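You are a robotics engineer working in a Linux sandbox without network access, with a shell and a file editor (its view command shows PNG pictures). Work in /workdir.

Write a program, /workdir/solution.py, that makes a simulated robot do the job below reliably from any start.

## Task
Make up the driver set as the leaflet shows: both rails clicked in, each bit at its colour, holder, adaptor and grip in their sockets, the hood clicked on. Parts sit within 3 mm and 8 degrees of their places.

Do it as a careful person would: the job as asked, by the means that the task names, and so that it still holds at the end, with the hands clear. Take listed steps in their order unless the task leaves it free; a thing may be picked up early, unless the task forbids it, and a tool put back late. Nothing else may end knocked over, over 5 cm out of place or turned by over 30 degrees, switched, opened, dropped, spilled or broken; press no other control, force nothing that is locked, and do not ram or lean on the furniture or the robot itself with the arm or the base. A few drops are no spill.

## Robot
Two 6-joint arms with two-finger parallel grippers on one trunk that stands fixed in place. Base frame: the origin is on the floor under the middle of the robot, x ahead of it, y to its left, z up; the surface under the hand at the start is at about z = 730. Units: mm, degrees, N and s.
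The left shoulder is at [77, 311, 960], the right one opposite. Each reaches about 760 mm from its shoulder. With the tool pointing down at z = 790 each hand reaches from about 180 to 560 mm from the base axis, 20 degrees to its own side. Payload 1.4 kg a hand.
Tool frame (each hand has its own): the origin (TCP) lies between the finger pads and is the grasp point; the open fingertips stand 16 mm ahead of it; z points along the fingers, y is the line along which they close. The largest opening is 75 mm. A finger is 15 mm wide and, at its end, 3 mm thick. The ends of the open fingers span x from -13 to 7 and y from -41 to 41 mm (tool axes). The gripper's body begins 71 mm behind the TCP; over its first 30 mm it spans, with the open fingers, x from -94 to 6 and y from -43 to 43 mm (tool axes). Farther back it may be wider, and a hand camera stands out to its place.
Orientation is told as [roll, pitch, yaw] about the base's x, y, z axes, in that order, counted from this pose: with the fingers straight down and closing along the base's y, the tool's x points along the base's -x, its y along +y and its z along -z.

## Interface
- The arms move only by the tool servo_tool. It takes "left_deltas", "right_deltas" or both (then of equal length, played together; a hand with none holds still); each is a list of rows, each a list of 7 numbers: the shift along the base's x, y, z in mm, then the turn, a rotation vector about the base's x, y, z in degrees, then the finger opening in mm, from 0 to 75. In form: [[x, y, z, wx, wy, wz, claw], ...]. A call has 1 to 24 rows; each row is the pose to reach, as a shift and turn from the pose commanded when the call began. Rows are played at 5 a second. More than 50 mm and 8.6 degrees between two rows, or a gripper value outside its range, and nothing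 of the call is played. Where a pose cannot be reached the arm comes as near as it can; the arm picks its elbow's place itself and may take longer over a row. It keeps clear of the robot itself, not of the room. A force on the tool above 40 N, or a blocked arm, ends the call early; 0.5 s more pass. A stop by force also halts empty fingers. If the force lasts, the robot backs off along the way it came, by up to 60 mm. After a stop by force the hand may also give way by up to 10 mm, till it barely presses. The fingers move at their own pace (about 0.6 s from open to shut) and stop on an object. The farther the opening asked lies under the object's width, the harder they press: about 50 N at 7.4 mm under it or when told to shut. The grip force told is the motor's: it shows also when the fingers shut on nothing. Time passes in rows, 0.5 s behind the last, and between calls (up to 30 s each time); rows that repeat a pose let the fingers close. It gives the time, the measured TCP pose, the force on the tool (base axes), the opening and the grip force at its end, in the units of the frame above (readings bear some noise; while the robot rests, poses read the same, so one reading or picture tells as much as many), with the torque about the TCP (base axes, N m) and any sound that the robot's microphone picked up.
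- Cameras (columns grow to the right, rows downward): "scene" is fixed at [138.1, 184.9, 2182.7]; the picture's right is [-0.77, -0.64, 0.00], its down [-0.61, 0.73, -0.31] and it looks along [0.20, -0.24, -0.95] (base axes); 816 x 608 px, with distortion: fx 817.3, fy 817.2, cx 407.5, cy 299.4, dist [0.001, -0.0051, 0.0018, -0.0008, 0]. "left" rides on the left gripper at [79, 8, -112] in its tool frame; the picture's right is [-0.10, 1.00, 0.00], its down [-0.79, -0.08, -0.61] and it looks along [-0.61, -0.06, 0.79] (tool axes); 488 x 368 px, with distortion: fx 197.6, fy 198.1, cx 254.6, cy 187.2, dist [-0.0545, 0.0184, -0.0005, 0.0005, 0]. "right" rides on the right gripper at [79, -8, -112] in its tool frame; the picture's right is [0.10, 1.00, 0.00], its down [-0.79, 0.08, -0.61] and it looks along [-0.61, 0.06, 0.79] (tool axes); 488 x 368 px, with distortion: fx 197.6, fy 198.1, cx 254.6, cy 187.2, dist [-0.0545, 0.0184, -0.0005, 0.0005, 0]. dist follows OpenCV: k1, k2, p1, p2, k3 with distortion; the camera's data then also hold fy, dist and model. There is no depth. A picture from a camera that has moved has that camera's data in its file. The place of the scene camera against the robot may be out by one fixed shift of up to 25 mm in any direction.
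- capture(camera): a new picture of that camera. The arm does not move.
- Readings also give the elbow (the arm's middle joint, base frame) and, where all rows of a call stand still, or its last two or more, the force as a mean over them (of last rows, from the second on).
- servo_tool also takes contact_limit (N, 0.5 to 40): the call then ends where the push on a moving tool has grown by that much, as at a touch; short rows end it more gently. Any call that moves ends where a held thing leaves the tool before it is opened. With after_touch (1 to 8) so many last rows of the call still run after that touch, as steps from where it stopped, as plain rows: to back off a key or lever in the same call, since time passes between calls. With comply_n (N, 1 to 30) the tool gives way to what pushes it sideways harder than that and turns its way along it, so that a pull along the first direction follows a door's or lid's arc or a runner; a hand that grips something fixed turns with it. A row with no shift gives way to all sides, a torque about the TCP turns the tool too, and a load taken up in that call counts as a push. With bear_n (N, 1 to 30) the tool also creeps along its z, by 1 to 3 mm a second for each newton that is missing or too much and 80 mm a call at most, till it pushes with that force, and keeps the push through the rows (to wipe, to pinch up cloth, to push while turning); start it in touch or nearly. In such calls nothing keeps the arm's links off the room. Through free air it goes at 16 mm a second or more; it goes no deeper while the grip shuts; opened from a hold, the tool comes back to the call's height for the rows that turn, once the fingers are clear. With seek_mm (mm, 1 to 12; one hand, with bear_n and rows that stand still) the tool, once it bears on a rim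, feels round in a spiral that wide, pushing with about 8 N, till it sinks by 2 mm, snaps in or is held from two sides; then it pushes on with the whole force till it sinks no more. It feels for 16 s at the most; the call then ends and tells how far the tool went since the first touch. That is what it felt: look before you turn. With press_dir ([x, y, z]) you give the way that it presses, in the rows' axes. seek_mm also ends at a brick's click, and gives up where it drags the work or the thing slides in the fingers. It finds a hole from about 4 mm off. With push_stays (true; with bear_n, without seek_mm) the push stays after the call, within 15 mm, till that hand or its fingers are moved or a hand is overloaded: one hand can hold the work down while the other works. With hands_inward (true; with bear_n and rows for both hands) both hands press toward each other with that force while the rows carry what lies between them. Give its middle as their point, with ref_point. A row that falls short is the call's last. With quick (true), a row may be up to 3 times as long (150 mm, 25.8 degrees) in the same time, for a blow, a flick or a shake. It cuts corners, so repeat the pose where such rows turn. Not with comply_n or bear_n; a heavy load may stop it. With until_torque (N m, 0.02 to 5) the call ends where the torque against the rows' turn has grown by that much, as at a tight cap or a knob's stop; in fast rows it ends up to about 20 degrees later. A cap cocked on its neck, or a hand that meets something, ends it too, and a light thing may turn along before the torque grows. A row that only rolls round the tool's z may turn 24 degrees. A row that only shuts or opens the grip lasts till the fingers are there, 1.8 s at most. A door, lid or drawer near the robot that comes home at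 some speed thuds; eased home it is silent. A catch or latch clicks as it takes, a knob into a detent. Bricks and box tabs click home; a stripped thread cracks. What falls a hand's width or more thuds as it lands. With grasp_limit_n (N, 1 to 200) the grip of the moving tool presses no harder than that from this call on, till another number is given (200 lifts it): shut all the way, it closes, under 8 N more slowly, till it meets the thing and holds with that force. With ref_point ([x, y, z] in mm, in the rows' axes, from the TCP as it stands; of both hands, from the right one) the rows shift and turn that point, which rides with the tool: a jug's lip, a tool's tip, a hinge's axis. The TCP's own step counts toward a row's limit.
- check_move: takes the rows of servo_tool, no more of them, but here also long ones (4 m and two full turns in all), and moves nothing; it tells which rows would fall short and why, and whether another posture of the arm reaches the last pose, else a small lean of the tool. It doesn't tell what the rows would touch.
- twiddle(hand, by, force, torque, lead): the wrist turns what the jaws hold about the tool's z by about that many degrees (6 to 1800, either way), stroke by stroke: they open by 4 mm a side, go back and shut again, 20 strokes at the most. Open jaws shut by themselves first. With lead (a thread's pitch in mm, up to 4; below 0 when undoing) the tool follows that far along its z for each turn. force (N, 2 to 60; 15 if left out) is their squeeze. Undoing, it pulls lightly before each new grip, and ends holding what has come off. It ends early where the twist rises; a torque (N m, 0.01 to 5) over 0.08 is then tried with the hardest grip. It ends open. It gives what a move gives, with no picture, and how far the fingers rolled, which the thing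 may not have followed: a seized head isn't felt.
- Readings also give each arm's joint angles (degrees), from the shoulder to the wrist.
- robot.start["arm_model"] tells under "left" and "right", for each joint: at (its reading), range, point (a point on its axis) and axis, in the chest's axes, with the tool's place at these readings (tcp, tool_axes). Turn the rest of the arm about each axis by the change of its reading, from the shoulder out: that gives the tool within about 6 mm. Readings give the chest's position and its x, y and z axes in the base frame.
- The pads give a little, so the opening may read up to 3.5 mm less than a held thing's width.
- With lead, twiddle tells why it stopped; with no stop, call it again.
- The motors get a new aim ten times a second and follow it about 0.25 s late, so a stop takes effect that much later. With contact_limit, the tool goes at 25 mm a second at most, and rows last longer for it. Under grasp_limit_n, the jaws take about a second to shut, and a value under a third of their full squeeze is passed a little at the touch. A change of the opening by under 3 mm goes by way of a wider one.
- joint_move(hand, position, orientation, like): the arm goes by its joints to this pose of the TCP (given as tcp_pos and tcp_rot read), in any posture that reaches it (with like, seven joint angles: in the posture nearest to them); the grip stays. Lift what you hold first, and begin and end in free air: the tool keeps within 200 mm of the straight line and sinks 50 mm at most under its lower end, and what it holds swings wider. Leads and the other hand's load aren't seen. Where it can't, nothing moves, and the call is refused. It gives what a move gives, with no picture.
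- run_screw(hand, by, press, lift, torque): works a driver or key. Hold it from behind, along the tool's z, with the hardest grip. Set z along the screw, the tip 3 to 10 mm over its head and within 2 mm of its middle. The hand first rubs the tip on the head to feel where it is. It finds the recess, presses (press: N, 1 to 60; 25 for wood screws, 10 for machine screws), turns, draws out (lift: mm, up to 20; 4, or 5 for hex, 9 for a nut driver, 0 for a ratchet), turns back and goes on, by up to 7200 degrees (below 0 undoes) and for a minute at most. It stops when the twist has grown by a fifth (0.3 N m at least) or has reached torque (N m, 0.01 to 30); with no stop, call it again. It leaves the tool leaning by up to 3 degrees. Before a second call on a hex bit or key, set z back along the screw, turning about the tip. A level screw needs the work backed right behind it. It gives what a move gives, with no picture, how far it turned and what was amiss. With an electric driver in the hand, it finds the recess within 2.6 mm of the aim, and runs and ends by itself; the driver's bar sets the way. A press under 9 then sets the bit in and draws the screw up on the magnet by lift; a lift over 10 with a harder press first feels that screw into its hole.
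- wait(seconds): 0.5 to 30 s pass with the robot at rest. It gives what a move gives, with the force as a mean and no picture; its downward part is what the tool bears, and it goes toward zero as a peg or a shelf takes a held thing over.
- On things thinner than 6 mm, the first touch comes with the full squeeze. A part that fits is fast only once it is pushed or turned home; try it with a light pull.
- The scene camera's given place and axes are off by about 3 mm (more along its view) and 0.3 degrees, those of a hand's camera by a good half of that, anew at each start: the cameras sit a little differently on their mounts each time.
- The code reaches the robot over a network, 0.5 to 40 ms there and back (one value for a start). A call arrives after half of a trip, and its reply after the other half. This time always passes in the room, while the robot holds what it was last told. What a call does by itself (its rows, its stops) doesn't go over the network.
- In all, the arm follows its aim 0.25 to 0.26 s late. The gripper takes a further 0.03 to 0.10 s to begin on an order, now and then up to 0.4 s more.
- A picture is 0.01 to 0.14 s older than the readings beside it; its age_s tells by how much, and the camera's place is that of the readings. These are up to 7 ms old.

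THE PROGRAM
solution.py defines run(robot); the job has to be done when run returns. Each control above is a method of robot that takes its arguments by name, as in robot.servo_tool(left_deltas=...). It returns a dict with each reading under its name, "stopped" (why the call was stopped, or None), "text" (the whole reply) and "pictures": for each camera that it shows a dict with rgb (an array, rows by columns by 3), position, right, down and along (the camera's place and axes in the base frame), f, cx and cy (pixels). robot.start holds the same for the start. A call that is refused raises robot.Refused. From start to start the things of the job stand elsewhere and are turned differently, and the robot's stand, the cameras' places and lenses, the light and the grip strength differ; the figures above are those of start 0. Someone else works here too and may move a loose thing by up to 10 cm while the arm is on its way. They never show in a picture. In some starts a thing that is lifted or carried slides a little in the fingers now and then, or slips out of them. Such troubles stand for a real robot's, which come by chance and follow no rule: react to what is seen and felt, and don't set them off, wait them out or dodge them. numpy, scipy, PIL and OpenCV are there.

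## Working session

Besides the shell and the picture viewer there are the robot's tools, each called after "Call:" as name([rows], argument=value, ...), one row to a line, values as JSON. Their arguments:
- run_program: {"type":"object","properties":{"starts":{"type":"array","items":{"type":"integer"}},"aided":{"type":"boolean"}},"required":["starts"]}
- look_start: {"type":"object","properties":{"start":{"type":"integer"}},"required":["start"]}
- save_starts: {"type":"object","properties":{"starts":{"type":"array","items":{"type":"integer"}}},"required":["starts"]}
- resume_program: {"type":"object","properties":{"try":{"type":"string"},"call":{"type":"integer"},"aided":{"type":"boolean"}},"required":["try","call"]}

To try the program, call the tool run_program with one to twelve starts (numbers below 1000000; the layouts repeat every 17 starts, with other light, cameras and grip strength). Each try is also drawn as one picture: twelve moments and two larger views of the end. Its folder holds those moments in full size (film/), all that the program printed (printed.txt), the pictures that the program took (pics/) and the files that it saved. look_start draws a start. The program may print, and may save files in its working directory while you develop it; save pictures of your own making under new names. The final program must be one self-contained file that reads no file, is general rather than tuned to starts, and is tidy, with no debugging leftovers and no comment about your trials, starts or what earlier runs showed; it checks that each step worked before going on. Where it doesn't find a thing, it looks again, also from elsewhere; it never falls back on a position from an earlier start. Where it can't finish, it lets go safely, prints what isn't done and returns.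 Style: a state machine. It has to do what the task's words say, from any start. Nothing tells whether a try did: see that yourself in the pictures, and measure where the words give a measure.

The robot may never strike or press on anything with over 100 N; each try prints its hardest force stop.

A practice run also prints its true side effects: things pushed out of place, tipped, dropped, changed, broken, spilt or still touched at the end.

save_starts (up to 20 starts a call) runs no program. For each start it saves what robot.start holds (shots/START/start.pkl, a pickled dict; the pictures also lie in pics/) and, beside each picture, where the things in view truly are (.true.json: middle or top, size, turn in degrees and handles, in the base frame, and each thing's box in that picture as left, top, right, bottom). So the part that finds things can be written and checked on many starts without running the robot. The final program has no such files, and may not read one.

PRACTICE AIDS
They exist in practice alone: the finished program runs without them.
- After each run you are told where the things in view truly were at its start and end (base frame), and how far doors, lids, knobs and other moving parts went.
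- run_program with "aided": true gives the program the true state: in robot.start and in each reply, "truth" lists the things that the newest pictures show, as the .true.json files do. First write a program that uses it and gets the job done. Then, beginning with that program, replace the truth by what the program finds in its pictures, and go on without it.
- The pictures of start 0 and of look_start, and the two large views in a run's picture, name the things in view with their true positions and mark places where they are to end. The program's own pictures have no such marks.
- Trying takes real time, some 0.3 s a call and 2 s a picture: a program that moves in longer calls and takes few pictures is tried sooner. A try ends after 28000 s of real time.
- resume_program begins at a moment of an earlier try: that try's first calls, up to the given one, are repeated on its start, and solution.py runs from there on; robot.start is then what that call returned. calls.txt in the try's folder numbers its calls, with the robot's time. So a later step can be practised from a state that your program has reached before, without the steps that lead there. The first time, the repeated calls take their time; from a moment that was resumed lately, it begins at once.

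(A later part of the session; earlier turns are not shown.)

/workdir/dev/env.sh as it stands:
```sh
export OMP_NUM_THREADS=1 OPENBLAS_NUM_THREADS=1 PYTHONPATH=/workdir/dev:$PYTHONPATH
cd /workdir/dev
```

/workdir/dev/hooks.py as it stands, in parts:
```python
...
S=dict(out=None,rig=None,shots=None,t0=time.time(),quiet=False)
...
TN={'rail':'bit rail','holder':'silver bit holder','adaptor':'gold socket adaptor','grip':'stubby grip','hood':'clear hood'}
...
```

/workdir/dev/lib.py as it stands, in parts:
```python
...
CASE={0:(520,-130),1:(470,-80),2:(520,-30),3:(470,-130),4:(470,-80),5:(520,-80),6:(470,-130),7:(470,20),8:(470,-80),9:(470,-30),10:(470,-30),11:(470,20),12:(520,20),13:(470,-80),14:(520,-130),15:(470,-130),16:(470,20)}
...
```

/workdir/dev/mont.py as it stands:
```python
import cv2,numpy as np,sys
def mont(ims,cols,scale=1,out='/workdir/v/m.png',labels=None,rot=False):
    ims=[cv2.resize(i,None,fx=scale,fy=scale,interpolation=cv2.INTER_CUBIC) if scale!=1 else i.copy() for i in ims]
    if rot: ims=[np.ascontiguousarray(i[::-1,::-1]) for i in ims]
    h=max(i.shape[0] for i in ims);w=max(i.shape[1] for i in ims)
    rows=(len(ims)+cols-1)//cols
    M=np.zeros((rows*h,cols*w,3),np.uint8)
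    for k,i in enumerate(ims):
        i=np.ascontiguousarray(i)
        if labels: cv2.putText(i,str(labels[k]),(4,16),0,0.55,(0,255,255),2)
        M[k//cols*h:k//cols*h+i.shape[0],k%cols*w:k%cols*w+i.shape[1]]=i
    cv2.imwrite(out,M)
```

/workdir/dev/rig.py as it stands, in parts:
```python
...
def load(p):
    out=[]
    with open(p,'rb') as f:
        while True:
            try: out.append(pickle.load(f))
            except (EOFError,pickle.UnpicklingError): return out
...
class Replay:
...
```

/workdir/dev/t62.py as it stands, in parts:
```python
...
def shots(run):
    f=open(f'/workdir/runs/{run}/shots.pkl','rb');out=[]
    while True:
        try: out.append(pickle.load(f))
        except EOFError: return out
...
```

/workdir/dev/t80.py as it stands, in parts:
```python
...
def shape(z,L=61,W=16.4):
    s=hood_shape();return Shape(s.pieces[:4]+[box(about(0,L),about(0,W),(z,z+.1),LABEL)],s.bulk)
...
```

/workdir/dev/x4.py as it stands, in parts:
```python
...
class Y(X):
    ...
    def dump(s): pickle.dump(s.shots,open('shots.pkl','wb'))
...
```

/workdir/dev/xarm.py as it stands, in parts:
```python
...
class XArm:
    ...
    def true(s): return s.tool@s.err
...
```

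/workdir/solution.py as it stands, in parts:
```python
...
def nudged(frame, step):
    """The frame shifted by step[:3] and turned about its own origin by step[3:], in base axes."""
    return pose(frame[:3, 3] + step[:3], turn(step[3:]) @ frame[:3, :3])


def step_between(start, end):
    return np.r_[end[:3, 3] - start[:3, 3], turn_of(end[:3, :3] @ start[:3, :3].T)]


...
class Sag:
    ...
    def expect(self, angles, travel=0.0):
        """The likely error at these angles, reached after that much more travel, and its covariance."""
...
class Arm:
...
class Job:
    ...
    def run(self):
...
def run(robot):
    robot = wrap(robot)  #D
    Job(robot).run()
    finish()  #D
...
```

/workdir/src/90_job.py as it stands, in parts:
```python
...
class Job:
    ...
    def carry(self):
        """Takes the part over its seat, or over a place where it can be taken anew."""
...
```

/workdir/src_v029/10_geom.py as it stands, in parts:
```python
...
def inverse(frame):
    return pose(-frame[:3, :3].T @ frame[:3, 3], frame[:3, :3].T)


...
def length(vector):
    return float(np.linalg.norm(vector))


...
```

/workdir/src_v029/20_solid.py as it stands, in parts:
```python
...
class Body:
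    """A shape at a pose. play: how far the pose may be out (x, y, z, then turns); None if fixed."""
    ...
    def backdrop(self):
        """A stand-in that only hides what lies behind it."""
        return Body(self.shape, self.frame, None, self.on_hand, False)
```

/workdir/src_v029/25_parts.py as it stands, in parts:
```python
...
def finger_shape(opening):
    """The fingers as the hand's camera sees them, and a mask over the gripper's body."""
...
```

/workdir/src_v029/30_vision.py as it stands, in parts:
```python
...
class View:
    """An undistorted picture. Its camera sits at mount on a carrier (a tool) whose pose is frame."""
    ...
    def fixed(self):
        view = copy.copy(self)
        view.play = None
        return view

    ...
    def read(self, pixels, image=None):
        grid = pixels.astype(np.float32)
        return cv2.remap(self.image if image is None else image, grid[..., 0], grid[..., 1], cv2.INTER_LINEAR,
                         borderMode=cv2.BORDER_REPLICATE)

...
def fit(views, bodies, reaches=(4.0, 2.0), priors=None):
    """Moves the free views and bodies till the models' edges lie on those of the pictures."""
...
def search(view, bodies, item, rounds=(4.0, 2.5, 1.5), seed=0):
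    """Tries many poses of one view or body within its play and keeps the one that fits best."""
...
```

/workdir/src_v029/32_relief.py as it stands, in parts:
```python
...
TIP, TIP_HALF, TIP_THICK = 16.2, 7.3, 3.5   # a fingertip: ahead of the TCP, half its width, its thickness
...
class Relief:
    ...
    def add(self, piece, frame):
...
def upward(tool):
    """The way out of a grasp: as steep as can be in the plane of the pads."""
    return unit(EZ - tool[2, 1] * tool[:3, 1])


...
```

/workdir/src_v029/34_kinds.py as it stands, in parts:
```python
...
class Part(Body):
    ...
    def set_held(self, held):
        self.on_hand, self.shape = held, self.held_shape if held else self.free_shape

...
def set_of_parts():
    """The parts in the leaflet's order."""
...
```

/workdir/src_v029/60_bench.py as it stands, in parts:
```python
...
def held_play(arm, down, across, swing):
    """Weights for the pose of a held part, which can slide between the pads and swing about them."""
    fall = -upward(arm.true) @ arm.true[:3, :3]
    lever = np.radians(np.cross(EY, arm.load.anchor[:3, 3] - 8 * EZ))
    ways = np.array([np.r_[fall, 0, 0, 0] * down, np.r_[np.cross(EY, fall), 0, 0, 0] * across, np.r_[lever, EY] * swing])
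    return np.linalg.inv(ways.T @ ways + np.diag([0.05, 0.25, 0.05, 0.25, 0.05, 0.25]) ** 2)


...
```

View /workdir/v/a.png

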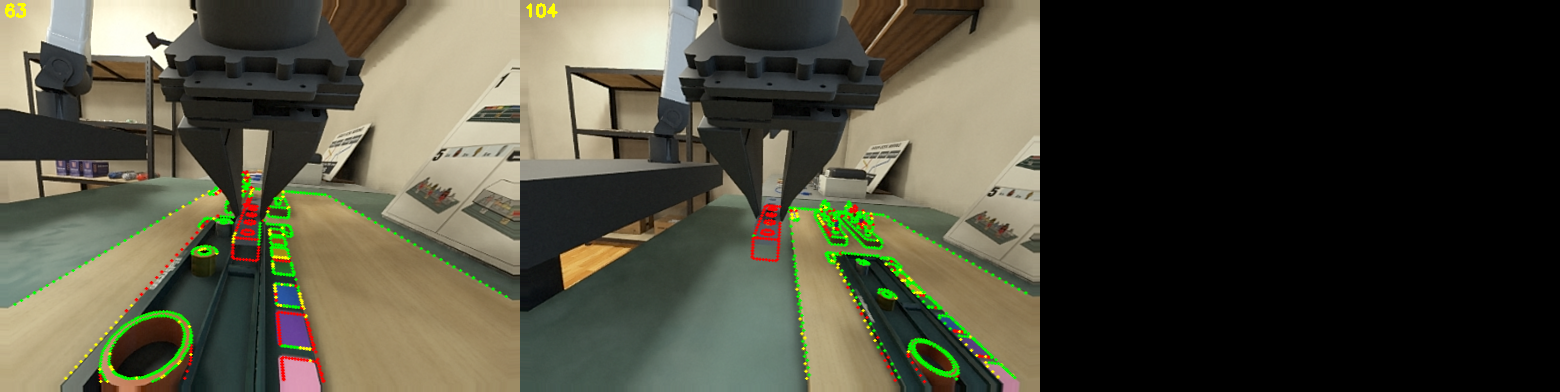

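```bash
cd /workdir; . dev/env.sh; awk '$1>=36 && $1<=53' /workdir/runs/037_start126/out.txt | cut -c1-150; python3 ds.py 037_start126 '[41,43,52]' 1 3; cat /workdir/src/80_hands.py
```

```text
36   look l  m 0.79 n 486 a 0  
36 doubt rail 157.00 0.28
36 found rail [100.2 90.4 7.0] [0.00 0.00 1.00] 1.48 0.82 False False
36 CHOOSE rail left
36 APPROACH rail left
36   pick right l41 t0 True [8.3]
41   look r  m 0.85 n 655 a 0  
41 doubt rail 128.00 0.62
41 GRASP rail right
43   look r  m 0.80 n 689 a 0  
43   align [0.44 -1.7 -2.4 0.09 0.12 -0.34] 2.07
49   trimmed [0.12 0.50 -0.23 -0.34 -0.10 -0.28]
50   shut 14.70 [5.9 -0.00 39.8]
52   look r  m 0.88 n 636 a 0 held 0.06 TRUE-EST [1.8 4.2 7.2] tilt 1/1
52   lifted 14.70
52 CARRY rail right
52   way 0.79 seat l42 t0 [70.8]


# ---------------------------------------------------------------------------------------------
# Moves over the bench. One hand works at a time; the other waits at its own side.
# ---------------------------------------------------------------------------------------------

LEVEL = 80.0                                # over the board: higher than any part stands
FLOOR_PUSH = 4.0                            # keeps a fingertip on the floor
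RUN_IN = 18.0                               # the last stretch to a grasp, which runs between the pads


class Hands:
    def __init__(self, robot, bench):
        self.bench = bench
        self.arms = [Arm(robot, "left"), Arm(robot, "right")]

    def lack(self, arm, tools):
        """How much higher the hand would have to be at each pose to pass over everything with its load."""
        points = hand_at(tools, [WIDE_OPEN if arm.load is None else arm.opening])
        if arm.load is not None:
            points = np.concatenate([points, carry_each(tools @ arm.load.frame, arm.load.shape.cloud)], axis=1)
        ground = self.bench.ground
        floor = np.maximum(ground.grades[(3, *ground.cells(points))], self.bench.top + LEVEL)
        return (floor - points[..., 2]).max(1).clip(0)

    def way_out(self, arm, tool):
        """The poses by which a hand leaves this one for free air, if it isn't there yet."""
        if self.lack(arm, tool[None])[0] < 8:
            return [tool]
        clear = shifted(tool, RUN_IN * (upward(tool) if arm.load is None else EZ))
        return [clear, shifted(clear, EZ * self.lack(arm, clear[None])[0])]

    def rise(self, arm):
        way = self.way_out(arm, arm.true)
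        if len(way) > 1:
            arm.move(way, RISING)

    def descend(self, arm, tool):
        clear, over = (self.way_out(arm, tool) * 2)[:2]
        arm.move([shifted(clear, EZ * max(over[2, 3] - clear[2, 3] - 14, 0)), clear, tool], SINKING)

    def travel(self, arm, tool, claw=None):
        """Takes a hand through free air to above this pose."""
        for other in self.arms:
            if other is not arm:
                self.park(other)
        self.cross(arm, self.way_out(arm, tool)[-1], claw)

    def cross(self, arm, goal, claw):
        self.rise(arm)
        first, last = arm.solve(np.array([arm.true, goal]))[0]
        between = np.linspace(first, last, int(np.abs(last - first).max() / 10) + 3)
        frames = shifted(arm.chain.forward(between), arm.sag.shift)
        lack = self.lack(arm, frames)
        lack = np.maximum(lack[1:-1], 0.6 * np.maximum(lack[2:], lack[:-2]))
        arm.move(list(shifted(frames[1:-1], np.outer(lack, EZ))) + [goal], CROSSING, claw)

    def park(self, arm):
        if not arm.parked:
            heading = np.copysign(30, arm.chain.shoulder[1])
            place = arm.chain.shoulder * (1, 1, 0) + turn(EZ * heading) @ (270, 0, self.bench.top + 210)
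            self.cross(arm, pose(place, tool_axes(heading, 0)), None if arm.load else WIDE_OPEN)
            arm.parked = True

    def look_at(self, point, height=105.0, roll=0.0, aside=0.0):
        """Looks at a point from as steep as can be, or that much aside, with the hand that does so best.
        Tells which it was."""
        options = []
        for arm, lean, beyond in itertools.product(self.arms, (12, 22, 32, 42), (25, -15, -60, -110)):
            heading = azimuth(point - arm.chain.shoulder)
            axes = tool_axes(heading, lean, roll)
            offset = turn(EZ * heading) @ EX * beyond + axes[:, 0] * (aside, aside, 0)
            tool = pose(point + axes[:, 2] * height / axes[2, 2] + offset, axes)
            cost = lean - 0.4 * beyond + 6 * arm.parked + length(point - arm.chain.shoulder) / 15
            options.append((cost + 20 * max(25 - arm.solve(self.way_out(arm, tool)[-1])[1], 0), arm, tool))
        _, arm, tool = min(options, key=lambda option: option[0])
        self.travel(arm, tool, WIDE_OPEN)
        if not arm.calibrated:
            self.bench.calibrate(arm)
        return arm if self.bench.look(arm) else None

    @staticmethod
    def feel_floor(arm, place):
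        """Lowers the hand till a fingertip bears on the floor, and slides it along there to this place."""
        for _ in range(5):
            height = arm.true[2, 3]
            arm.press(arm.true[:3, 3], (0, 0, min(place[2] - height - 1, -2.5), 0, 0, 0), FLOOR_PUSH)
            log("  floor", arm.true[2, 3] - height, arm.true[2, 3] - place[2], arm.force)  #D
            if arm.true[2, 3] > height - 1.5:
                break
        slide = (place - arm.true[:3, 3])[:2]
        if length(slide) > 2:
            arm.press(arm.true[:3, 3], np.r_[slide, 0, 0, 0, 0], FLOOR_PUSH)

    def align(self, arm, goal, point, weights, near, looks):
        """Looks and trims till a point of the tool is where the goal has it. Tells how far off it may still be."""
        for _ in range(looks):
            self.bench.look(arm, survey=False)
            tip, wish = carry(arm.true, point), step_between(arm.true, goal())
            wish[:3] = carry(goal(), point) - tip
            log("  align", wish, length(weights @ wish))  #D
            left = arm.trim(tip, wish, weights, near)
            if length(weights @ wish) < 5 * near:
                break
        return left
```

View /workdir/v/a.png

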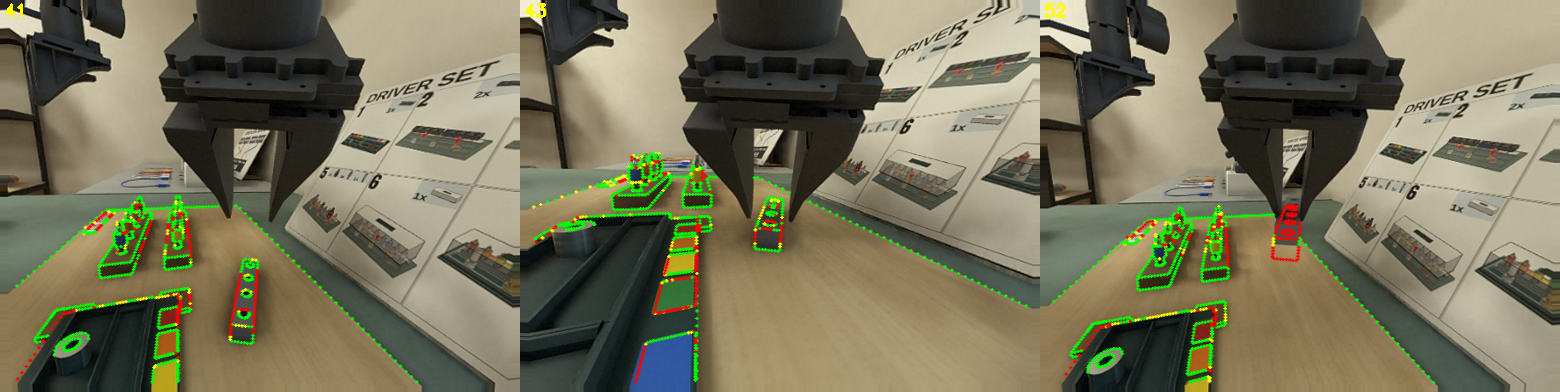

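```bash
cd /workdir; . dev/env.sh; cat lib.py | head -20; cat > t84.py <<'EOF'
from lib import *
import hooks;hooks.S['quiet']=True
from rig import Replay,Halt
import solution as S
r=Replay(sys.argv[1],int(sys.argv[3]));hooks.S['rig']=r;job=S.Job(r)
on=S.Arm.note
def note(s,tool,rough):
    b=getattr(s,'true',None);on(s,tool,rough)
    if r.n>=int(sys.argv[2]): print(r.n,'note',np.round(S.step_between(b,s.true),1),'err',np.round(S.step_between(s.tool,s.true),1),np.round(s.angles,1), np.round(job.part.frame[:3,3],1))
S.Arm.note=note
ol=S.Arm.learn
def learn(s,view):
    b=s.true;ol(s,view)
    if r.n>=int(sys.argv[2]): print(r.n,'learn',np.round(S.step_between(b,s.true),1),'gp-view',np.round(S.step_between(s.true,S.nudged(s.tool,s.sag.expect(s.angles)[0])),1),np.round(np.sqrt(np.diag(view.spread)),2),np.round(job.part.frame[:3,3],1))
S.Arm.learn=learn
try: job.run()
except Halt as e: print(e)
EOF
python3 t84.py 037_start126 40 54
```

```text
import glob,pickle,json,sys,time,os
for _f in sorted(glob.glob('/workdir/src/*.py')): exec(compile(open(_f).read(),_f,'exec'))
from mont import mont
np.set_printoptions(precision=2,suppress=True,linewidth=180)
CASE={0:(520,-130),1:(470,-80),2:(520,-30),3:(470,-130),4:(470,-80),5:(520,-80),6:(470,-130),7:(470,20),8:(470,-80),9:(470,-30),10:(470,-30),11:(470,20),12:(520,20),13:(470,-80),14:(520,-130),15:(470,-130),16:(470,20)}
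def tcp(o,side): return pose(o[side+'_tcp_pos'],Rotation.from_euler('xyz',o[side+'_tcp_rot'],degrees=True).as_matrix()@TOOL_DOWN)
def overlay(view,bodies,scale=3,crop=None,rot=True,gamma=0.8):
    im=(255*(view.image/255)**gamma).astype(np.uint8)[:,:,::-1]
    im=cv2.resize(im,None,fx=scale,fy=scale,interpolation=cv2.INTER_CUBIC)
    e=Edges(view,bodies)
    if len(e.local):
        off,al=e.match(view,2.)
        for p,o,a in zip(e.pixels,off,al):
            c=(0,255,0) if a>.55 and abs(o)<.5 else (0,255,255) if a>.55 and abs(o)<1 else (0,0,255)
            cv2.circle(im,tuple(np.round(((p+.5)*scale-.5)*4).astype(int)),4,c,-1,cv2.LINE_AA,2)
    if crop is not None:
        x0,y0,x1,y1=[max(0,int(v*scale)) for v in crop];im=im[y0:y1,x0:x1]
    return np.ascontiguousarray(im[::-1,::-1] if rot else im)
40 note [-7.1 20.2 -2.9  0.6 -0.8  2.3] err [10.2  5.2 -2.7 -1.   0.6 -1.4] [ 33.8  70.   32.7  40.   68.  -26.5] [580.7 115.9 740. ]
41 learn [-0.6 -1.3 -1.  -0.4  0.3 -0. ] gp-view [-0. -0. -0.  0.  0. -0.] [0.12 0.13 0.07 0.02 0.04 0.03] [581. 115. 740.]
42 note [  0.7  -0.2 -72.3   0.4   0.    0.1] err [ 9.5  4.  -3.5 -1.4  0.9 -1.5] [ 33.7  73.9  41.7  27.   67.6 -26.5] [581. 115. 740.]
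43 learn [-1.1  1.3 -0.2 -0.1 -0.1 -0. ] gp-view [ 0. -0. -0. -0.  0.  0.] [0.08 0.15 0.04 0.02 0.02 0.04] [580.5 115.1 740.1]
44 note [-0.3 -2.7 -2.  -0.9 -0.2  0.1] err [ 8.5  5.1 -3.7 -1.5  0.7 -1.5] [ 33.7  73.8  42.   27.3  68.3 -27.1] [580.5 115.1 740.1]
45 note [ 0.5 -0.4  0.3  0.1  0.1 -0.3] err [ 8.5  5.1 -3.7 -1.5  0.7 -1.5] [ 33.6  73.8  42.   27.3  68.3 -26.8] [580.5 115.1 740.1]
46 note [ 1.   1.8  2.8  0.4 -0.2  0.2] err [ 8.6  5.1 -3.7 -1.5  0.7 -1.5] [ 33.7  73.8  41.5  27.3  68.  -26.8] [580.5 115.1 740.1]
47 note [-2.1 -0.5 -5.8 -0.   0.4 -0.4] err [ 8.6  5.  -3.7 -1.5  0.7 -1.5] [ 33.7  73.9  42.7  26.3  68.1 -26.3] [580.5 115.1 740.1]
48 note [ 2.6 -2.7  2.1  1.5  0.7  0.3] err [ 8.7  5.  -3.8 -1.5  0.8 -1.5] [ 32.9  73.8  42.6  26.2  66.1 -26.3] [580.5 115.1 740.1]
49 note [-1.1  1.7  0.6  0.4 -0.3  1.5] err [ 8.8  5.  -3.9 -1.5  0.8 -1.5] [ 32.9  73.8  42.6  26.2  65.  -27.5] [580.5 115.1 740.1]
50 note [ 4.1  2.4  8.1  0.5 -0.8  0. ] err [ 8.9  5.  -3.9 -1.5  0.8 -1.5] [ 32.9  73.8  41.2  26.7  65.  -27.6] [580.5 115.1 740.1]
51 note [-0.7 -1.7 78.9 -0.3  0.1 -0.4] err [ 9.3  4.7 -3.7 -1.4  0.9 -1.4] [ 32.9  69.4  32.   40.3  65.6 -27.3] [ 5.9 -0.  39.8]
52 learn [ 0.4 -0.9 -0.9 -0.1  0.  -0.1] gp-view [ 0.  0. -0. -0.  0.  0.] [0.13 0.13 0.07 0.02 0.04 0.03] [ 5.9 -0.2 39.8]
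53 note [-87.6 -41.7  -0.4  -0.3  -0.5  23. ] err [ 9.9  4.3 -3.5 -1.8  0.7 -1.3] [ 31.9  47.7  71.6  34.1  53.3 -50.9] [ 5.9 -0.2 39.8]
54 learn [-1.2 -0.1 -0.1 -0.3  0.2  0.2] gp-view [-0.  0. -0.  0.  0. -0.] [0.17 0.17 0.08 0.03 0.04 0.04] [ 5.8 -0.1 39.7]
end at 54
```

```bash
cd /workdir; . dev/env.sh; cat > t85.py <<'EOF'
import glob,re,numpy as np
from rig import load
rows=[]
for f in sorted(glob.glob('/workdir/runs/03[2-7]_start*/out.txt')):
    L=open(f).read().split('\n');C=None;part=None
    for i,line in enumerate(L):
        w=line.split()
        if len(w)>2 and w[1]=='GRASP': part=' '.join(w[2:-1]);side=w[-1]
        if len(w)>2 and w[1]=='shut' and float(w[2])>5:
            if C is None: C=load(f.replace('out.txt','calls.pkl'))
            n=int(w[0]);k=n-1
            while side+'_tcp_pos' not in C[k][2]: k-=1
            d=np.array(C[n][2][side+'_tcp_pos'])-C[k][2][side+'_tcp_pos']
            m=re.search(r'held (\S+) TRUE-EST \[(.*?)\]',L[i+1])
            if m: rows.append((f.split('/')[-2],n,part,d,float(m[1]),np.array(m[2].split(),float)))
d=np.array([r[3] for r in rows]);print(len(rows),np.percentile(d[:,2],[1,10,50,90,99]))
for r in rows:
    if abs(r[3][2])>1.3 or (abs(r[5][2])>2.5): print(r[0],r[1],r[2],np.round(r[3],1),r[4],r[5])
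EOF
python3 t85.py
```

```text
515 [-0.4   -0.1    0.     0.1    2.672]
034_start68 159 orange bit [ 0.2 -0.1  0. ] 0.25 [-0.32 -0.85 -4.3 ]
034_start73 144 rail [-1.2 -0.7  2.4] 0.55 [-0.28  1.9  -4.5 ]
034_start75 578 grip [ 0.2 -0.3  0. ] 0.36 [0.36 1.44 3.1 ]
034_start76 128 rail [-1.3  0.2  4.5] 0.25 [ 2.1  3.6 -5.1]
034_start82 90 rail [-1.6  0.1  1.6] 0.5 [-0.36  0.08 -2.1 ]
034_start82 156 rail [ 1.1 -0.3  1.6] 0.26 [ 1.5  4.1 -3.5]
034_start93 562 hood [-0.3 -0.1  0. ] 0.75 [-4.    0.93 -5.6 ]
034_start99 106 rail [0.7 0.5 1.4] 0.18 [ 0.93  2.5  -3.1 ]
034_start99 562 grip [ 0.  -0.5  0. ] 0.4 [ 0.07 -1.8  -2.7 ]
035_start103 95 rail [-2.4 -0.6  2.5] 0.26 [-0.61  0.37 -2.8 ]
035_start111 264 yellow bit [ 0.1 -0.1  0. ] 0.27 [100.6 384.7 -79.8]
035_start111 298 yellow bit [-0.5  0.2  0. ] 0.22 [106.5 119.6 -79.2]
035_start111 545 adaptor [-0.1 -0.5  0.1] 0.47 [ -38.7 -143.2  -72.3]
035_start112 106 rail [-0.3 -0.4  1. ] 0.76 [-3.8   0.34 -3.8 ]
035_start115 98 rail [-0.2  0.2 -0.1] 0.31 [-2.5   0.69 -3.8 ]
035_start115 353 white bit [ 0.  -0.1  0. ] 0.26 [ 0.63  1.05 -4.  ]
035_start116 87 rail [-0.2  0.   3.1] 0.41 [ 2.2  3.4 -5.1]
036_start112 106 rail [-0.3 -0.4  1. ] 0.76 [-3.8   0.34 -3.8 ]
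037_start119 36 rail [-0.3 -0.4 -0.4] 0.27 [ -1.6   5.8 -26. ]
037_start126 50 rail [4.1 2.4 8.1] 0.06 [1.8 4.2 7.2]
037_start126 510 grip [0.2 0.2 0. ] 0.32 [0.25 0.64 2.7 ]
037_start127 36 rail [-1.6 -0.6  2.7] 0.23 [ 1.37 -0.43 -3.1 ]
037_start127 88 rail [-2.4  0.3  3. ] 0.33 [ 0.95  3.3  -4.7 ]
037_start133 97 rail [-2.  -0.2 -1.7] 0.47 [ 0.46  3.6  -1.26]
037_start134 87 rail [-1.  -0.2  4.6] 0.37 [ 2.1   0.59 -6.3 ]
037_start134 460 hood [ 0.9 -0.3  2. ] 0.35 [-0.85 -1.2  -0.34]
```

```bash
cd /workdir; . dev/env.sh; sed -n 1,300p /workdir/src/30_vision.py | sed -n 75,300p
```

```text
            soft = cv2.GaussianBlur(self.image, (0, 0), blur)
            both = np.dstack([cv2.Sobel(soft, cv2.CV_32F, 1, 0), cv2.Sobel(soft, cv2.CV_32F, 0, 1)]) / 8
            size = np.sqrt(np.sum(both ** 2, axis=2, keepdims=True))
            self.blurred[blur] = both / (size + 7.0 / blur) * self.valid[..., None]
        return self.blurred[blur]

    def ground(self, pixels, height):
        """Where the rays of these pixels meet a level plane."""
        flat = (np.asarray(pixels, float) - self.centre) / self.f
        rays = np.concatenate([flat, np.ones(flat.shape[:-1] + (1,))], -1) @ self.camera[:3, :3].T
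        return self.camera[:3, 3] + rays * (height - self.camera[2, 3]) / rays[..., 2:]

    def cast(self, bodies, pixels):
        """What the models show at these pixels: colour, depth, the body's number and its trust."""
        u, v = pixels.reshape(-1, 2).T.astype(np.float32)
        rays = np.c_[(u - self.centre[0]) / self.f, (v - self.centre[1]) / self.f, np.ones(len(u))]
        colour = np.tile(np.float32(UNKNOWN), (len(u), 1))
        depth, owner, trust = np.full(len(u), 1e5), np.full(len(u), -1), np.ones(len(u))
        for number, body in enumerate(bodies):
            placing = self.placing(body)
            eye, up = inverse(placing)[:3, 3], self.camera[2, :3] @ placing[:3, :3]
            corners = carry(placing, body.shape.corners)
            drawn, first = self.pixels(corners), body.shape.first_corner
            low, high = np.minimum.reduceat(drawn, first), np.maximum.reduceat(drawn, first)
            cut = np.minimum.reduceat(corners[:, 2], first) < NEAR
            low[cut], high[cut] = -1e5, 1e5
            wanted = ((np.maximum.reduceat(corners[:, 2], first) > NEAR) & (low[:, 0] < u.max())
                      & (high[:, 0] > u.min()) & (low[:, 1] < v.max()) & (high[:, 1] > v.min()))
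            for k in np.flatnonzero(wanted):
                piece = body.shape.pieces[k]
                near = np.flatnonzero((u > low[k, 0]) & (u < high[k, 0]) & (v > low[k, 1]) & (v < high[k, 1]))
                if not len(near):
                    continue
                rate = (piece.normals @ placing[:3, :3].T) @ rays[near].T + 1e-12
                reach = (piece.offsets - piece.normals @ eye)[:, None] / rate
                entries = np.where(rate < 0, reach, -1e9)
                entry = entries.max(0)
                hit = (entry < np.where(rate > 0, reach, 1e9).min(0)) & (entry > 0) & (entry < depth[near])
                near = near[hit]
                lit = (piece.normals @ up).clip(0)[entries[:, hit].argmax(0)]
                colour[near] = np.c_[1 - lit, lit] @ piece.colours
                depth[near], owner[near], trust[near] = entry[hit], number, piece.trust
        size = pixels.shape[:-1]
        return colour.reshape(size + (3,)), depth.reshape(size), owner.reshape(size), trust.reshape(size)


def camera_pose(picture):
    axes = np.column_stack([picture["right"], picture["down"], picture["along"]])
    return pose(picture["position"], Rotation.from_matrix(axes).as_matrix())


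class Edges:
    """Points on the model edges that a view should show, with the change of colour across each."""

    def __init__(self, view, bodies, spacing=3.0):
        found = [self.along_edges(view, body, spacing) + (number,) for number, body in enumerate(bodies)
                 if body.used]
        local, seen, across, weight = (np.concatenate([f[k] for f in found]) for k in range(4))
        owner = np.concatenate([np.full(len(f[0]), f[4]) for f in found])
        keep = np.zeros(len(local), bool)
        slope = np.zeros((len(local), len(TAPS) - 1, 3), np.float32)
        pixels = view.pixels(seen)
        if len(local):
            colour, depth, shown, trust = view.cast(bodies, pixels[:, None] + TAPS[:, None] * across[:, None])
            gap = np.abs(depth[:, 7:9] - seen[:, 2:]) < 1.0 + 2.0 * seen[:, 2:] / view.f
            keep = (gap & (shown[:, 7:9] == owner[:, None])).any(1) & (trust[:, 3:-3].min(1) > 0)
            keep &= np.linalg.norm(colour[:, 7] - colour[:, 8], axis=1) > 12
            slope = slope_filter(len(TAPS), 0.9) @ as_light(colour)
            slope *= np.exp(-0.5 * ((TAPS[1:] - TAP / 2) / 1.6) ** 2).astype(np.float32)[:, None]
        self.local, self.pixels, self.across = local[keep], pixels[keep], across[keep]
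        self.weight, self.owner, self.slope = weight[keep], owner[keep], slope[keep]

    @staticmethod
    def along_edges(view, body, spacing):
        shape, placing = body.shape, view.placing(body)
        facing = (shape.normals @ inverse(placing)[:3, 3] > shape.offsets)[shape.faces]
        ends = carry(placing, shape.ends)
        drawn = (facing[:, 0] != facing[:, 1]) | (shape.sharp & facing[:, 0])
        drawn &= (shape.trust > 0) & (ends[:, :, 2].max(1) > NEAR)
        ends, trust = ends[drawn], shape.trust[drawn]
        run = ends[:, 1] - ends[:, 0]
        for k in (0, 1):
            behind = ends[:, k, 2] < NEAR
            ends[behind, k] += run[behind] * ((NEAR - ends[behind, k, 2]) / run[behind, 2])[:, None]
        flat = view.pixels(ends)
        span = np.linalg.norm(flat[:, 1] - flat[:, 0], axis=1)
        gap = np.where(span > 150, 2.5 * spacing, spacing)
        counts = np.diff(np.floor(np.r_[0, np.cumsum(span / gap)] + 0.5)).astype(int)
        edge = np.repeat(np.arange(len(span)), counts)
        share = (np.arange(len(edge)) - np.repeat(np.cumsum(counts) - counts, counts) + 0.5) / counts[edge]
        near, far = (1 - share) / ends[edge, 0, 2], share / ends[edge, 1, 2]
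        seen = (ends[edge, 0] * near[:, None] + ends[edge, 1] * far[:, None]) / (near + far)[:, None]
        across = unit(flat[:, 1] - flat[:, 0])[edge][:, ::-1] * [1, -1]
        keep = view.inside(view.pixels(seen))
        return carry(inverse(placing), seen[keep]), seen[keep], across[keep], trust[edge][keep]

    def match(self, view, reach):
        """For each point: how far across its edge the picture shows it, and how alike (0 to 1)."""
        steps = int(round(reach / TAP))
        line = (np.arange(len(TAPS) + 2 * steps) - 7.5 - steps) * TAP
        colour = view.read(self.pixels[:, None] + line[:, None] * self.across[:, None])
        slope = slope_filter(len(line), 0.5) @ as_light(colour)
        windows = np.lib.stride_tricks.sliding_window_view(slope, len(TAPS) - 1, axis=1)
        wanted = self.slope / np.linalg.norm(self.slope, axis=(1, 2), keepdims=True)
        answer = np.einsum("nsct,ntc->ns", windows, wanted)
        taper = np.exp(-0.5 * ((TAPS[1:] - TAP / 2) / 2.2) ** 2)
        power = np.einsum("nsct,t->ns", windows ** 2, taper)
        floor = 4.0 + 0.12 * np.linalg.norm(self.slope, axis=(1, 2))[:, None]
        alike = answer / np.sqrt(power + floor ** 2)
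        peaks = (answer[:, 1:-1] >= answer[:, :-2]) & (answer[:, 1:-1] >= answer[:, 2:])
        liking = np.where(peaks, alike[:, 1:-1] - 0.12 * (np.arange(1 - steps, steps) / steps) ** 2, -1)
        best, rows = liking.argmax(1) + 1, np.arange(len(liking))
        left, middle, right = (answer[rows, best + k] for k in (-1, 0, 1))
        fine = np.clip((right - left) / np.maximum(2 * (2 * middle - left - right), 1e-6), -0.5, 0.5)
        return (best - steps + fine) * TAP, np.where(liking.max(1) > -1, alike[rows, best], 0).clip(0, 1)

    def motion(self, view, bodies, free):
        """Where the points are drawn now, and how they move in the picture with each free pose."""
        seen = np.zeros((len(self.local), 3))
        moves = np.zeros((len(self.local), 3, 6 * len(free)))
        for number, body in enumerate(bodies):
            rows = np.flatnonzero(self.owner == number)
            if not len(rows):
                continue
            seen[rows] = carry(view.placing(body), self.local[rows])
            placed = carry(body.frame, self.local[rows])
            back = (view.mount if body.on_hand else view.camera)[:3, :3].T
            for k, item in enumerate(free):
                if item is body or (item is view and not body.on_hand):
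                    arm = np.radians(placed - item.frame[:3, 3])
                    spin = np.stack([np.cross(axis, arm) for axis in np.eye(3)], axis=2)
                    both = np.concatenate([np.broadcast_to(np.eye(3), spin.shape), spin], axis=2)
                    moves[rows, :, 6 * k:6 * k + 6] = back @ both * (1 if item is body else -1)
        depth = np.maximum(seen[:, 2], NEAR)[:, None, None]
        return view.pixels(seen), view.f * (moves[:, :2] - seen[:, :2, None] / depth * moves[:, 2:]) / depth


def stiffness(play):
    """Weights of a pose's prior, from six spreads or from a full matrix of weights."""
    play = np.asarray(play, float)
    return np.diag(1 / play ** 2) if play.ndim == 1 else play


def fit(views, bodies, reaches=(4.0, 2.0), priors=None):
    """Moves the free views and bodies till the models' edges lie on those of the pictures."""
    free = [item for item in views + bodies if item.play is not None]
    priors = priors or {}
    priors = [priors.get(item, item.frame) for item in free]
    held = np.zeros((6 * len(free),) * 2)
    for k, item in enumerate(free):
        held[6 * k:6 * k + 6, 6 * k:6 * k + 6] = stiffness(item.play)
    normal = held
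    for reach in reaches:
        found = []
        for view in views:
            edges = Edges(view, bodies)
            if len(edges.local):
                offset, alike = edges.match(view, reach)
                found.append((view, edges, np.sum(edges.pixels * edges.across, axis=1) + offset, alike))
        tally = np.zeros((len(bodies), 2))
        for width in np.linspace(reach + 0.5, max(0.4 * reach, 1.0), 4):
            normal = held.copy()
            pull = held @ np.concatenate([step_between(i.frame, p) for i, p in zip(free, priors)] or [[]])
            tally[:] = 0
            for view, edges, target, alike in found:
                pixels, moves = edges.motion(view, bodies, free)
                slope = np.einsum("nc,nck->nk", edges.across, moves)
                miss = target - np.sum(pixels * edges.across, axis=1)
                good = np.clip((alike - 0.35) / 0.4, 0, 1)
                weight = edges.weight * good * np.clip(1 - (miss / width) ** 2, 0, 1) ** 2 / (0.5 * width) ** 2
                normal += slope.T @ (slope * weight[:, None])
                pull += slope.T @ (miss * weight)
                np.add.at(tally, edges.owner, edges.weight[:, None] * np.c_[np.ones(len(miss)),
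                                                                            good * (np.abs(miss) < 1.0)])
            if free:
                for item, step in zip(free, np.linalg.solve(normal, pull).reshape(-1, 6)):
                    item.frame = nudged(item.frame, step)
    for body, (seen, matched) in zip(bodies, tally):
        body.seen, body.match = seen, matched / max(seen, 1e-6)
    if free:
        spread = np.linalg.inv(normal)
        for k, item in enumerate(free):
            item.spread = spread[6 * k:6 * k + 6, 6 * k:6 * k + 6]


def edge_score(slopes, edges, pixels):
    """For each guess of where the edge points are drawn: how well the picture agrees, up to 1."""
    wanted = unit(edges.slope.sum(1))
    wanted = np.c_[wanted * edges.across[:, :1], wanted * edges.across[:, 1:]] * edges.weight[:, None]
    at = np.clip(pixels + 0.5, 0, np.array(slopes.shape[1::-1]) - 1).astype(np.int32)
    there = slopes.reshape(-1, 6)[at[..., 1] * slopes.shape[1] + at[..., 0]]
    return there.reshape(len(at), -1) @ wanted.ravel().astype(np.float32) / edges.weight.sum()


def search(view, bodies, item, rounds=(4.0, 2.5, 1.5), seed=0):
    """Tries many poses of one view or body within its play and keeps the one that fits best."""
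    edges = Edges(view, bodies, spacing=6.0 if item is view else 2.5)
    if len(edges.local) < 8:
        return
    pixels, moves = edges.motion(view, bodies, [item])
    moves = moves.reshape(-1, 6).astype(np.float32)
    held = stiffness(item.play)
    chance = np.random.default_rng(seed)
    centre, scatter = np.zeros(6), np.linalg.inv(held) * 1.5
    for blur in rounds:
        slopes = view.slopes(blur)
        for _ in range(2):
            steps = np.vstack([centre, chance.multivariate_normal(centre, scatter, 500)])
            drawn = pixels.astype(np.float32) + (steps.astype(np.float32) @ moves.T).reshape(len(steps), -1, 2)
            score = edge_score(slopes, edges, drawn) - 0.002 * np.sum(steps @ held * steps, axis=1)
            best = steps[np.argsort(-score)[:20]]
            centre, scatter = best[0], np.cov(best.T) + 0.05 * scatter
    item.frame = nudged(item.frame, centre)


def sweep(view, bodies, body, frames, blur):
    """Puts a body at that one of the frames at which its edges fit the picture best, and tells how well."""
    edges, slopes = Edges(view, bodies, spacing=6.0), view.slopes(blur)
    if not len(edges.local):
        return 0.0
    scores = np.concatenate([edge_score(slopes, edges, view.pixels(carry_each(inverse(view.camera) @ some, edges.local)))
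                             for some in np.array_split(frames, len(frames) // 1000 + 1)])
    body.frame = frames[scores.argmax()]
    return scores.max()
```

```bash
cd /workdir; . dev/env.sh; python3 ds.py 037_start119 '[659,662,665,682]' 1.6 2
```

```text
(no output)
```

View /workdir/v/a.png

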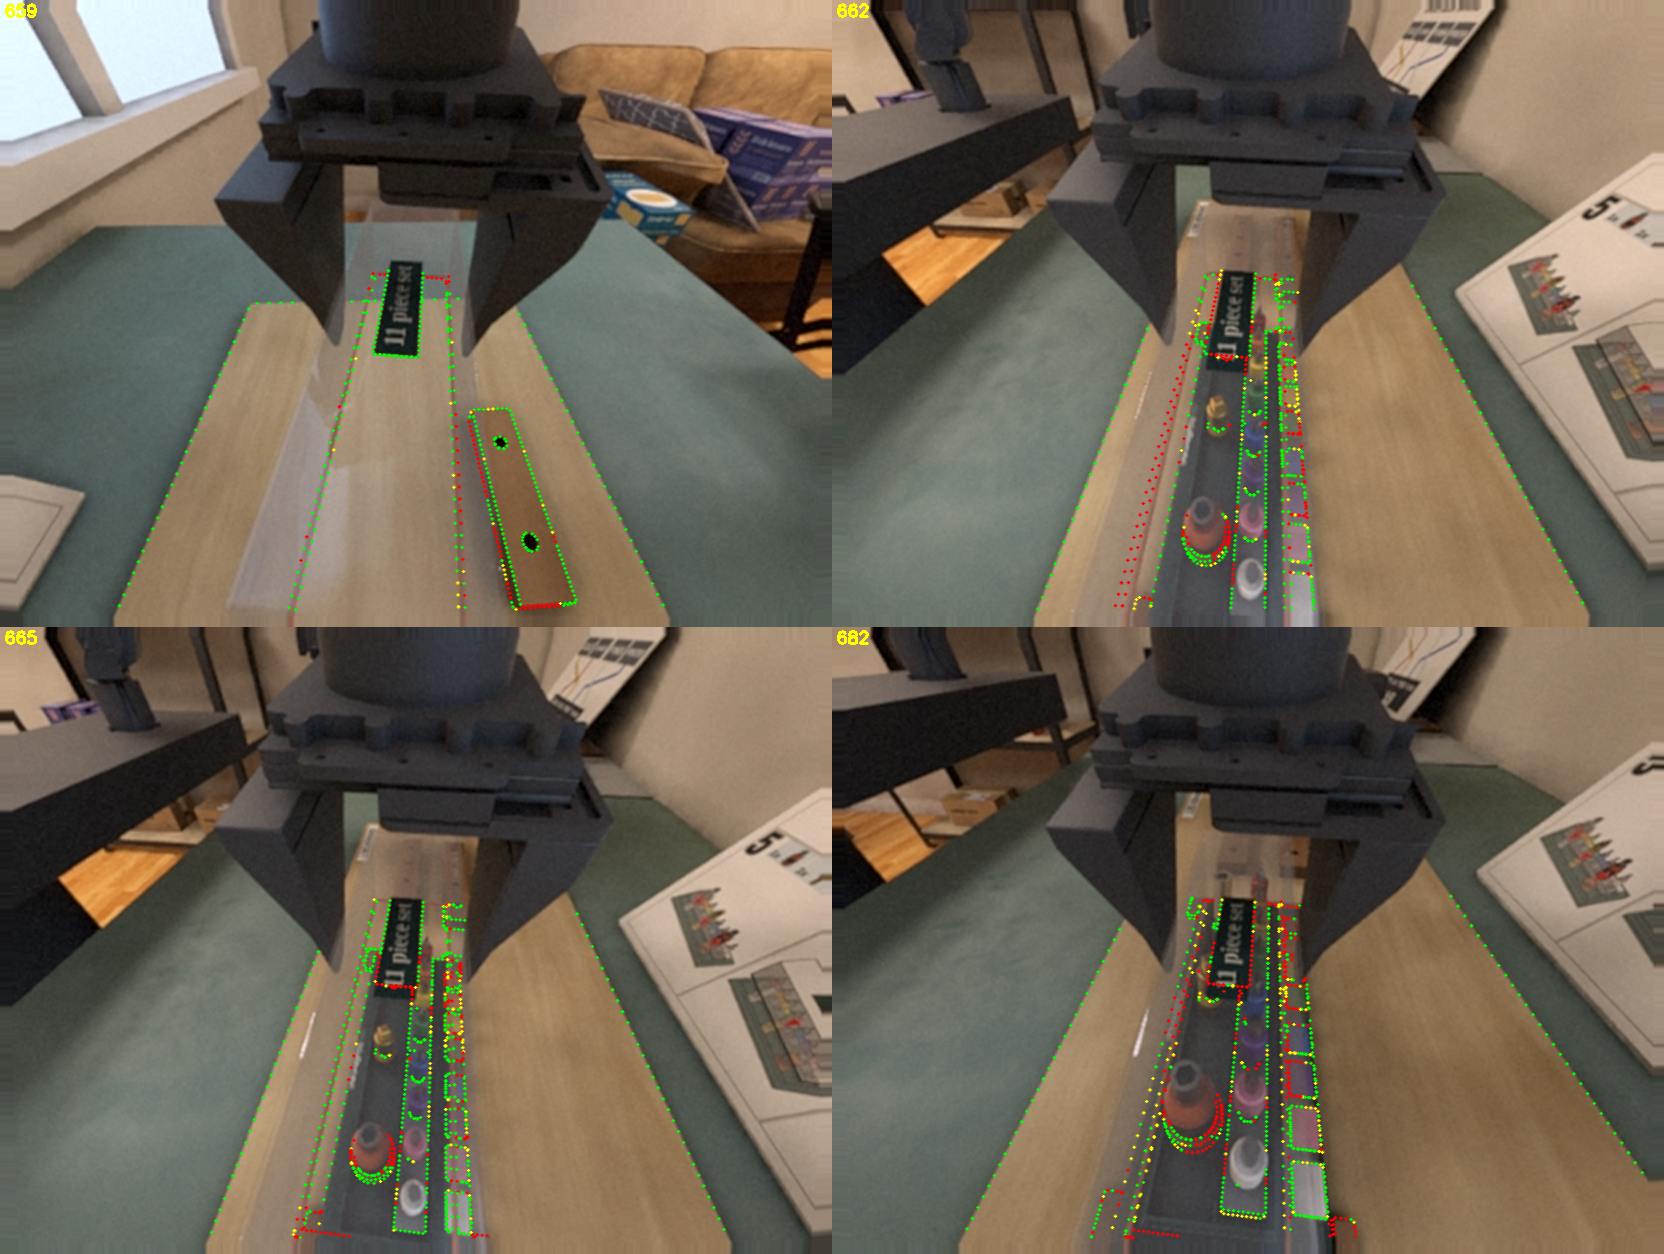

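```bash
cd /workdir; . dev/env.sh; cat > t86.py <<'EOF'
from lib import *
from rig import load
import hooks,types;hooks.S['quiet']=True
from ds import TN,BOARD,CASES,LEAF
def cases(runs):
    for run in runs:
        C=load(f'/workdir/runs/{run}/calls.pkl');s0=int(run.split('start')[1])%17
        if not any(c[2].get('truth') for c in C[:30]): continue
        L=open(f'/workdir/runs/{run}/out.txt').read().split('\n');ok=set();st=None
        for l in L:
            w=l.split()
            if len(w)>1 and w[1].isupper(): st=w[1]
            if len(w)>1 and w[1]=='shut': st='LIFT'
            if len(w)>1 and w[1]=='look' and st in('LIFT','CARRY','RECOVER'): ok.add(int(w[0]))
        for s in load(f'/workdir/runs/{run}/shots.pkl'):
            H=[p for p in s['parts'] if p[2] and p[0] in('rail','hood')]
            if not H or s['n'] not in ok or not s['placed']: continue
            T=[t for t in C[s['n']][2].get('truth') or [] if t['name']==TN[H[0][0]]]
            if T: yield run,s,C[s['n']][2]['pictures'][s['side']],T,np.array(CASE[s0]+(740,))
def follow(view,bodies,arm,margin,hyps,lim):
    part,up=arm.load,upward(arm.true)@arm.true[:3,:3]
    for spreads,more in hyps(part):
        trial=Body(part.shape,part.anchor,held_play(arm,*spreads),on_hand=True)
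        scene=[b.backdrop() for b in bodies if b is not part]+[trial]
        if spreads[0]<3: fit([view.fixed()],scene,(4.0,),{trial:part.anchor})
        elif part.match<0.7: search(view,scene,trial,(2.5,1.5))
        fit([view.fixed()],scene,(2.5,1.5),{trial:part.anchor})
        rise=up@(carry(trial.frame,part.middle)-carry(part.anchor,part.middle))
        can=rise<lim(trial) and carry(trial.frame,part.shape.cloud)[:,2].min()<TIP-2
        if can and trial.match>max(part.match+margin+more,.45) and trial.seen*trial.match>part.seen*part.match+1.5:
            part.frame=part.anchor=trial.frame;part.seen,part.match=trial.seen,trial.match
        if part.match>.75: break
small,down=((2,2,2),0),((6,.1,.1),0)
V={'old':(lambda p:(small,down,((8,.2+p.span/100,7),.05)),lambda t:6),
   'rise':(lambda p:(small,down,((8,.2+p.span/100,7),.05)),lambda t:6+6*(t.match>.6)),
   'swing':(lambda p:(small,down,((8,.2,5),.02),((8,.2+p.span/100,7),.05)),lambda t:6+6*(t.match>.6)),
   'narrow':(lambda p:(small,down,((8,.6,7),.05)),lambda t:6+6*(t.match>.6)),
   'first':(lambda p:(down,((8,.2,5),.02),small,((8,.2+p.span/100,7),.05)),lambda t:6+6*(t.match>.6))}
if __name__=='__main__':
  R=[]
  for run,s,pic,T,org in cases([r.split('/')[-1] for r in sorted(glob.glob(sys.argv[1]))]):
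    v=View(pic,s['frame'],s['mount']);res={}
    for name,(hyps,lim) in [('none',(lambda p:(),None))]+list(V.items()):
        P={p.name:p for p in set_of_parts()} if 'P' not in globals() else P
        B=[Body(BOARD,s['fixed'][0]),Body(CASES,s['fixed'][1]),Body(LEAF,s['fixed'][2],used=False),Body(finger_shape(s['opening']),np.eye(4),on_hand=True,used=False)]
        for n,f,h,u,seen,m in s['parts']:
            if h: p=P[n];p.set_held(True);p.frame=p.anchor=f;p.seen,p.match,p.used=seen,m,True;B.append(p)
            else: B.append(Body(P[n].free_shape,f,None,h,u))
        arm=types.SimpleNamespace(true=s['frame'],load=p);follow(v,B,arm,.1,hyps,lim)
        c=carry(inverse(s['fixed'][0])@s['frame']@p.frame,p.middle)+org
        res[name]=(min(length(np.array(t['centre'])-c) for t in T),p.match)
    R.append((run,s['n'],p.name,res))
  pickle.dump(R,open('/workdir/v/t86_%s.pkl'%sys.argv[2],'wb'))
EOF
(python3 t86.py '/workdir/runs/03[2-4]_start*' a &  python3 t86.py '/workdir/runs/03[57]_start*' b; wait); python3 - <<'EOF'
import pickle,numpy as np
R=pickle.load(open('/workdir/v/t86_a.pkl','rb'))+pickle.load(open('/workdir/v/t86_b.pkl','rb'))
N=list(R[0][3])
for k in('rail','hood'):
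    E=np.array([[r[3][n][0] for n in N] for r in R if r[2]==k]);print(k,len(E),N,(E>2.5).sum(0),(E>4).sum(0),E.clip(0,8).mean(0).round(2))
for r in R:
    e=[r[3][n][0] for n in N[1:]]
    if np.ptp(e)>1: print(r[0],r[1],r[2],' '.join('%.1f/%.2f'%r[3][n] for n in N))
EOF
```

```text
Traceback (most recent call last):
  File "/workdir/dev/t86.py", line 41, in <module>
    for run,s,pic,T,org in cases([r.split('/')[-1] for r in sorted(glob.glob(sys.argv[1]))]):
                           ~~~~~^^^^^^^^^^^^^^^^^^^^^^^^^^^^^^^^^^^^^^^^^^^^^^^^^^^^^^^^^^^^
  File "/workdir/dev/t86.py", line 7, in cases
    C=load(f'/workdir/runs/{run}/calls.pkl');s0=int(run.split('start')[1])%17
  File "/workdir/dev/rig.py", line 18, in load
    with open(p,'rb') as f:
         ~~~~^^^^^^^^
FileNotFoundError: [Errno 2] No such file or directory: '/workdir/runs/032_start59/calls.pkl'
Traceback (most recent call last):
  File "<stdin>", line 2, in <module>
FileNotFoundError: [Errno 2] No such file or directory: '/workdir/v/t86_a.pkl'
```

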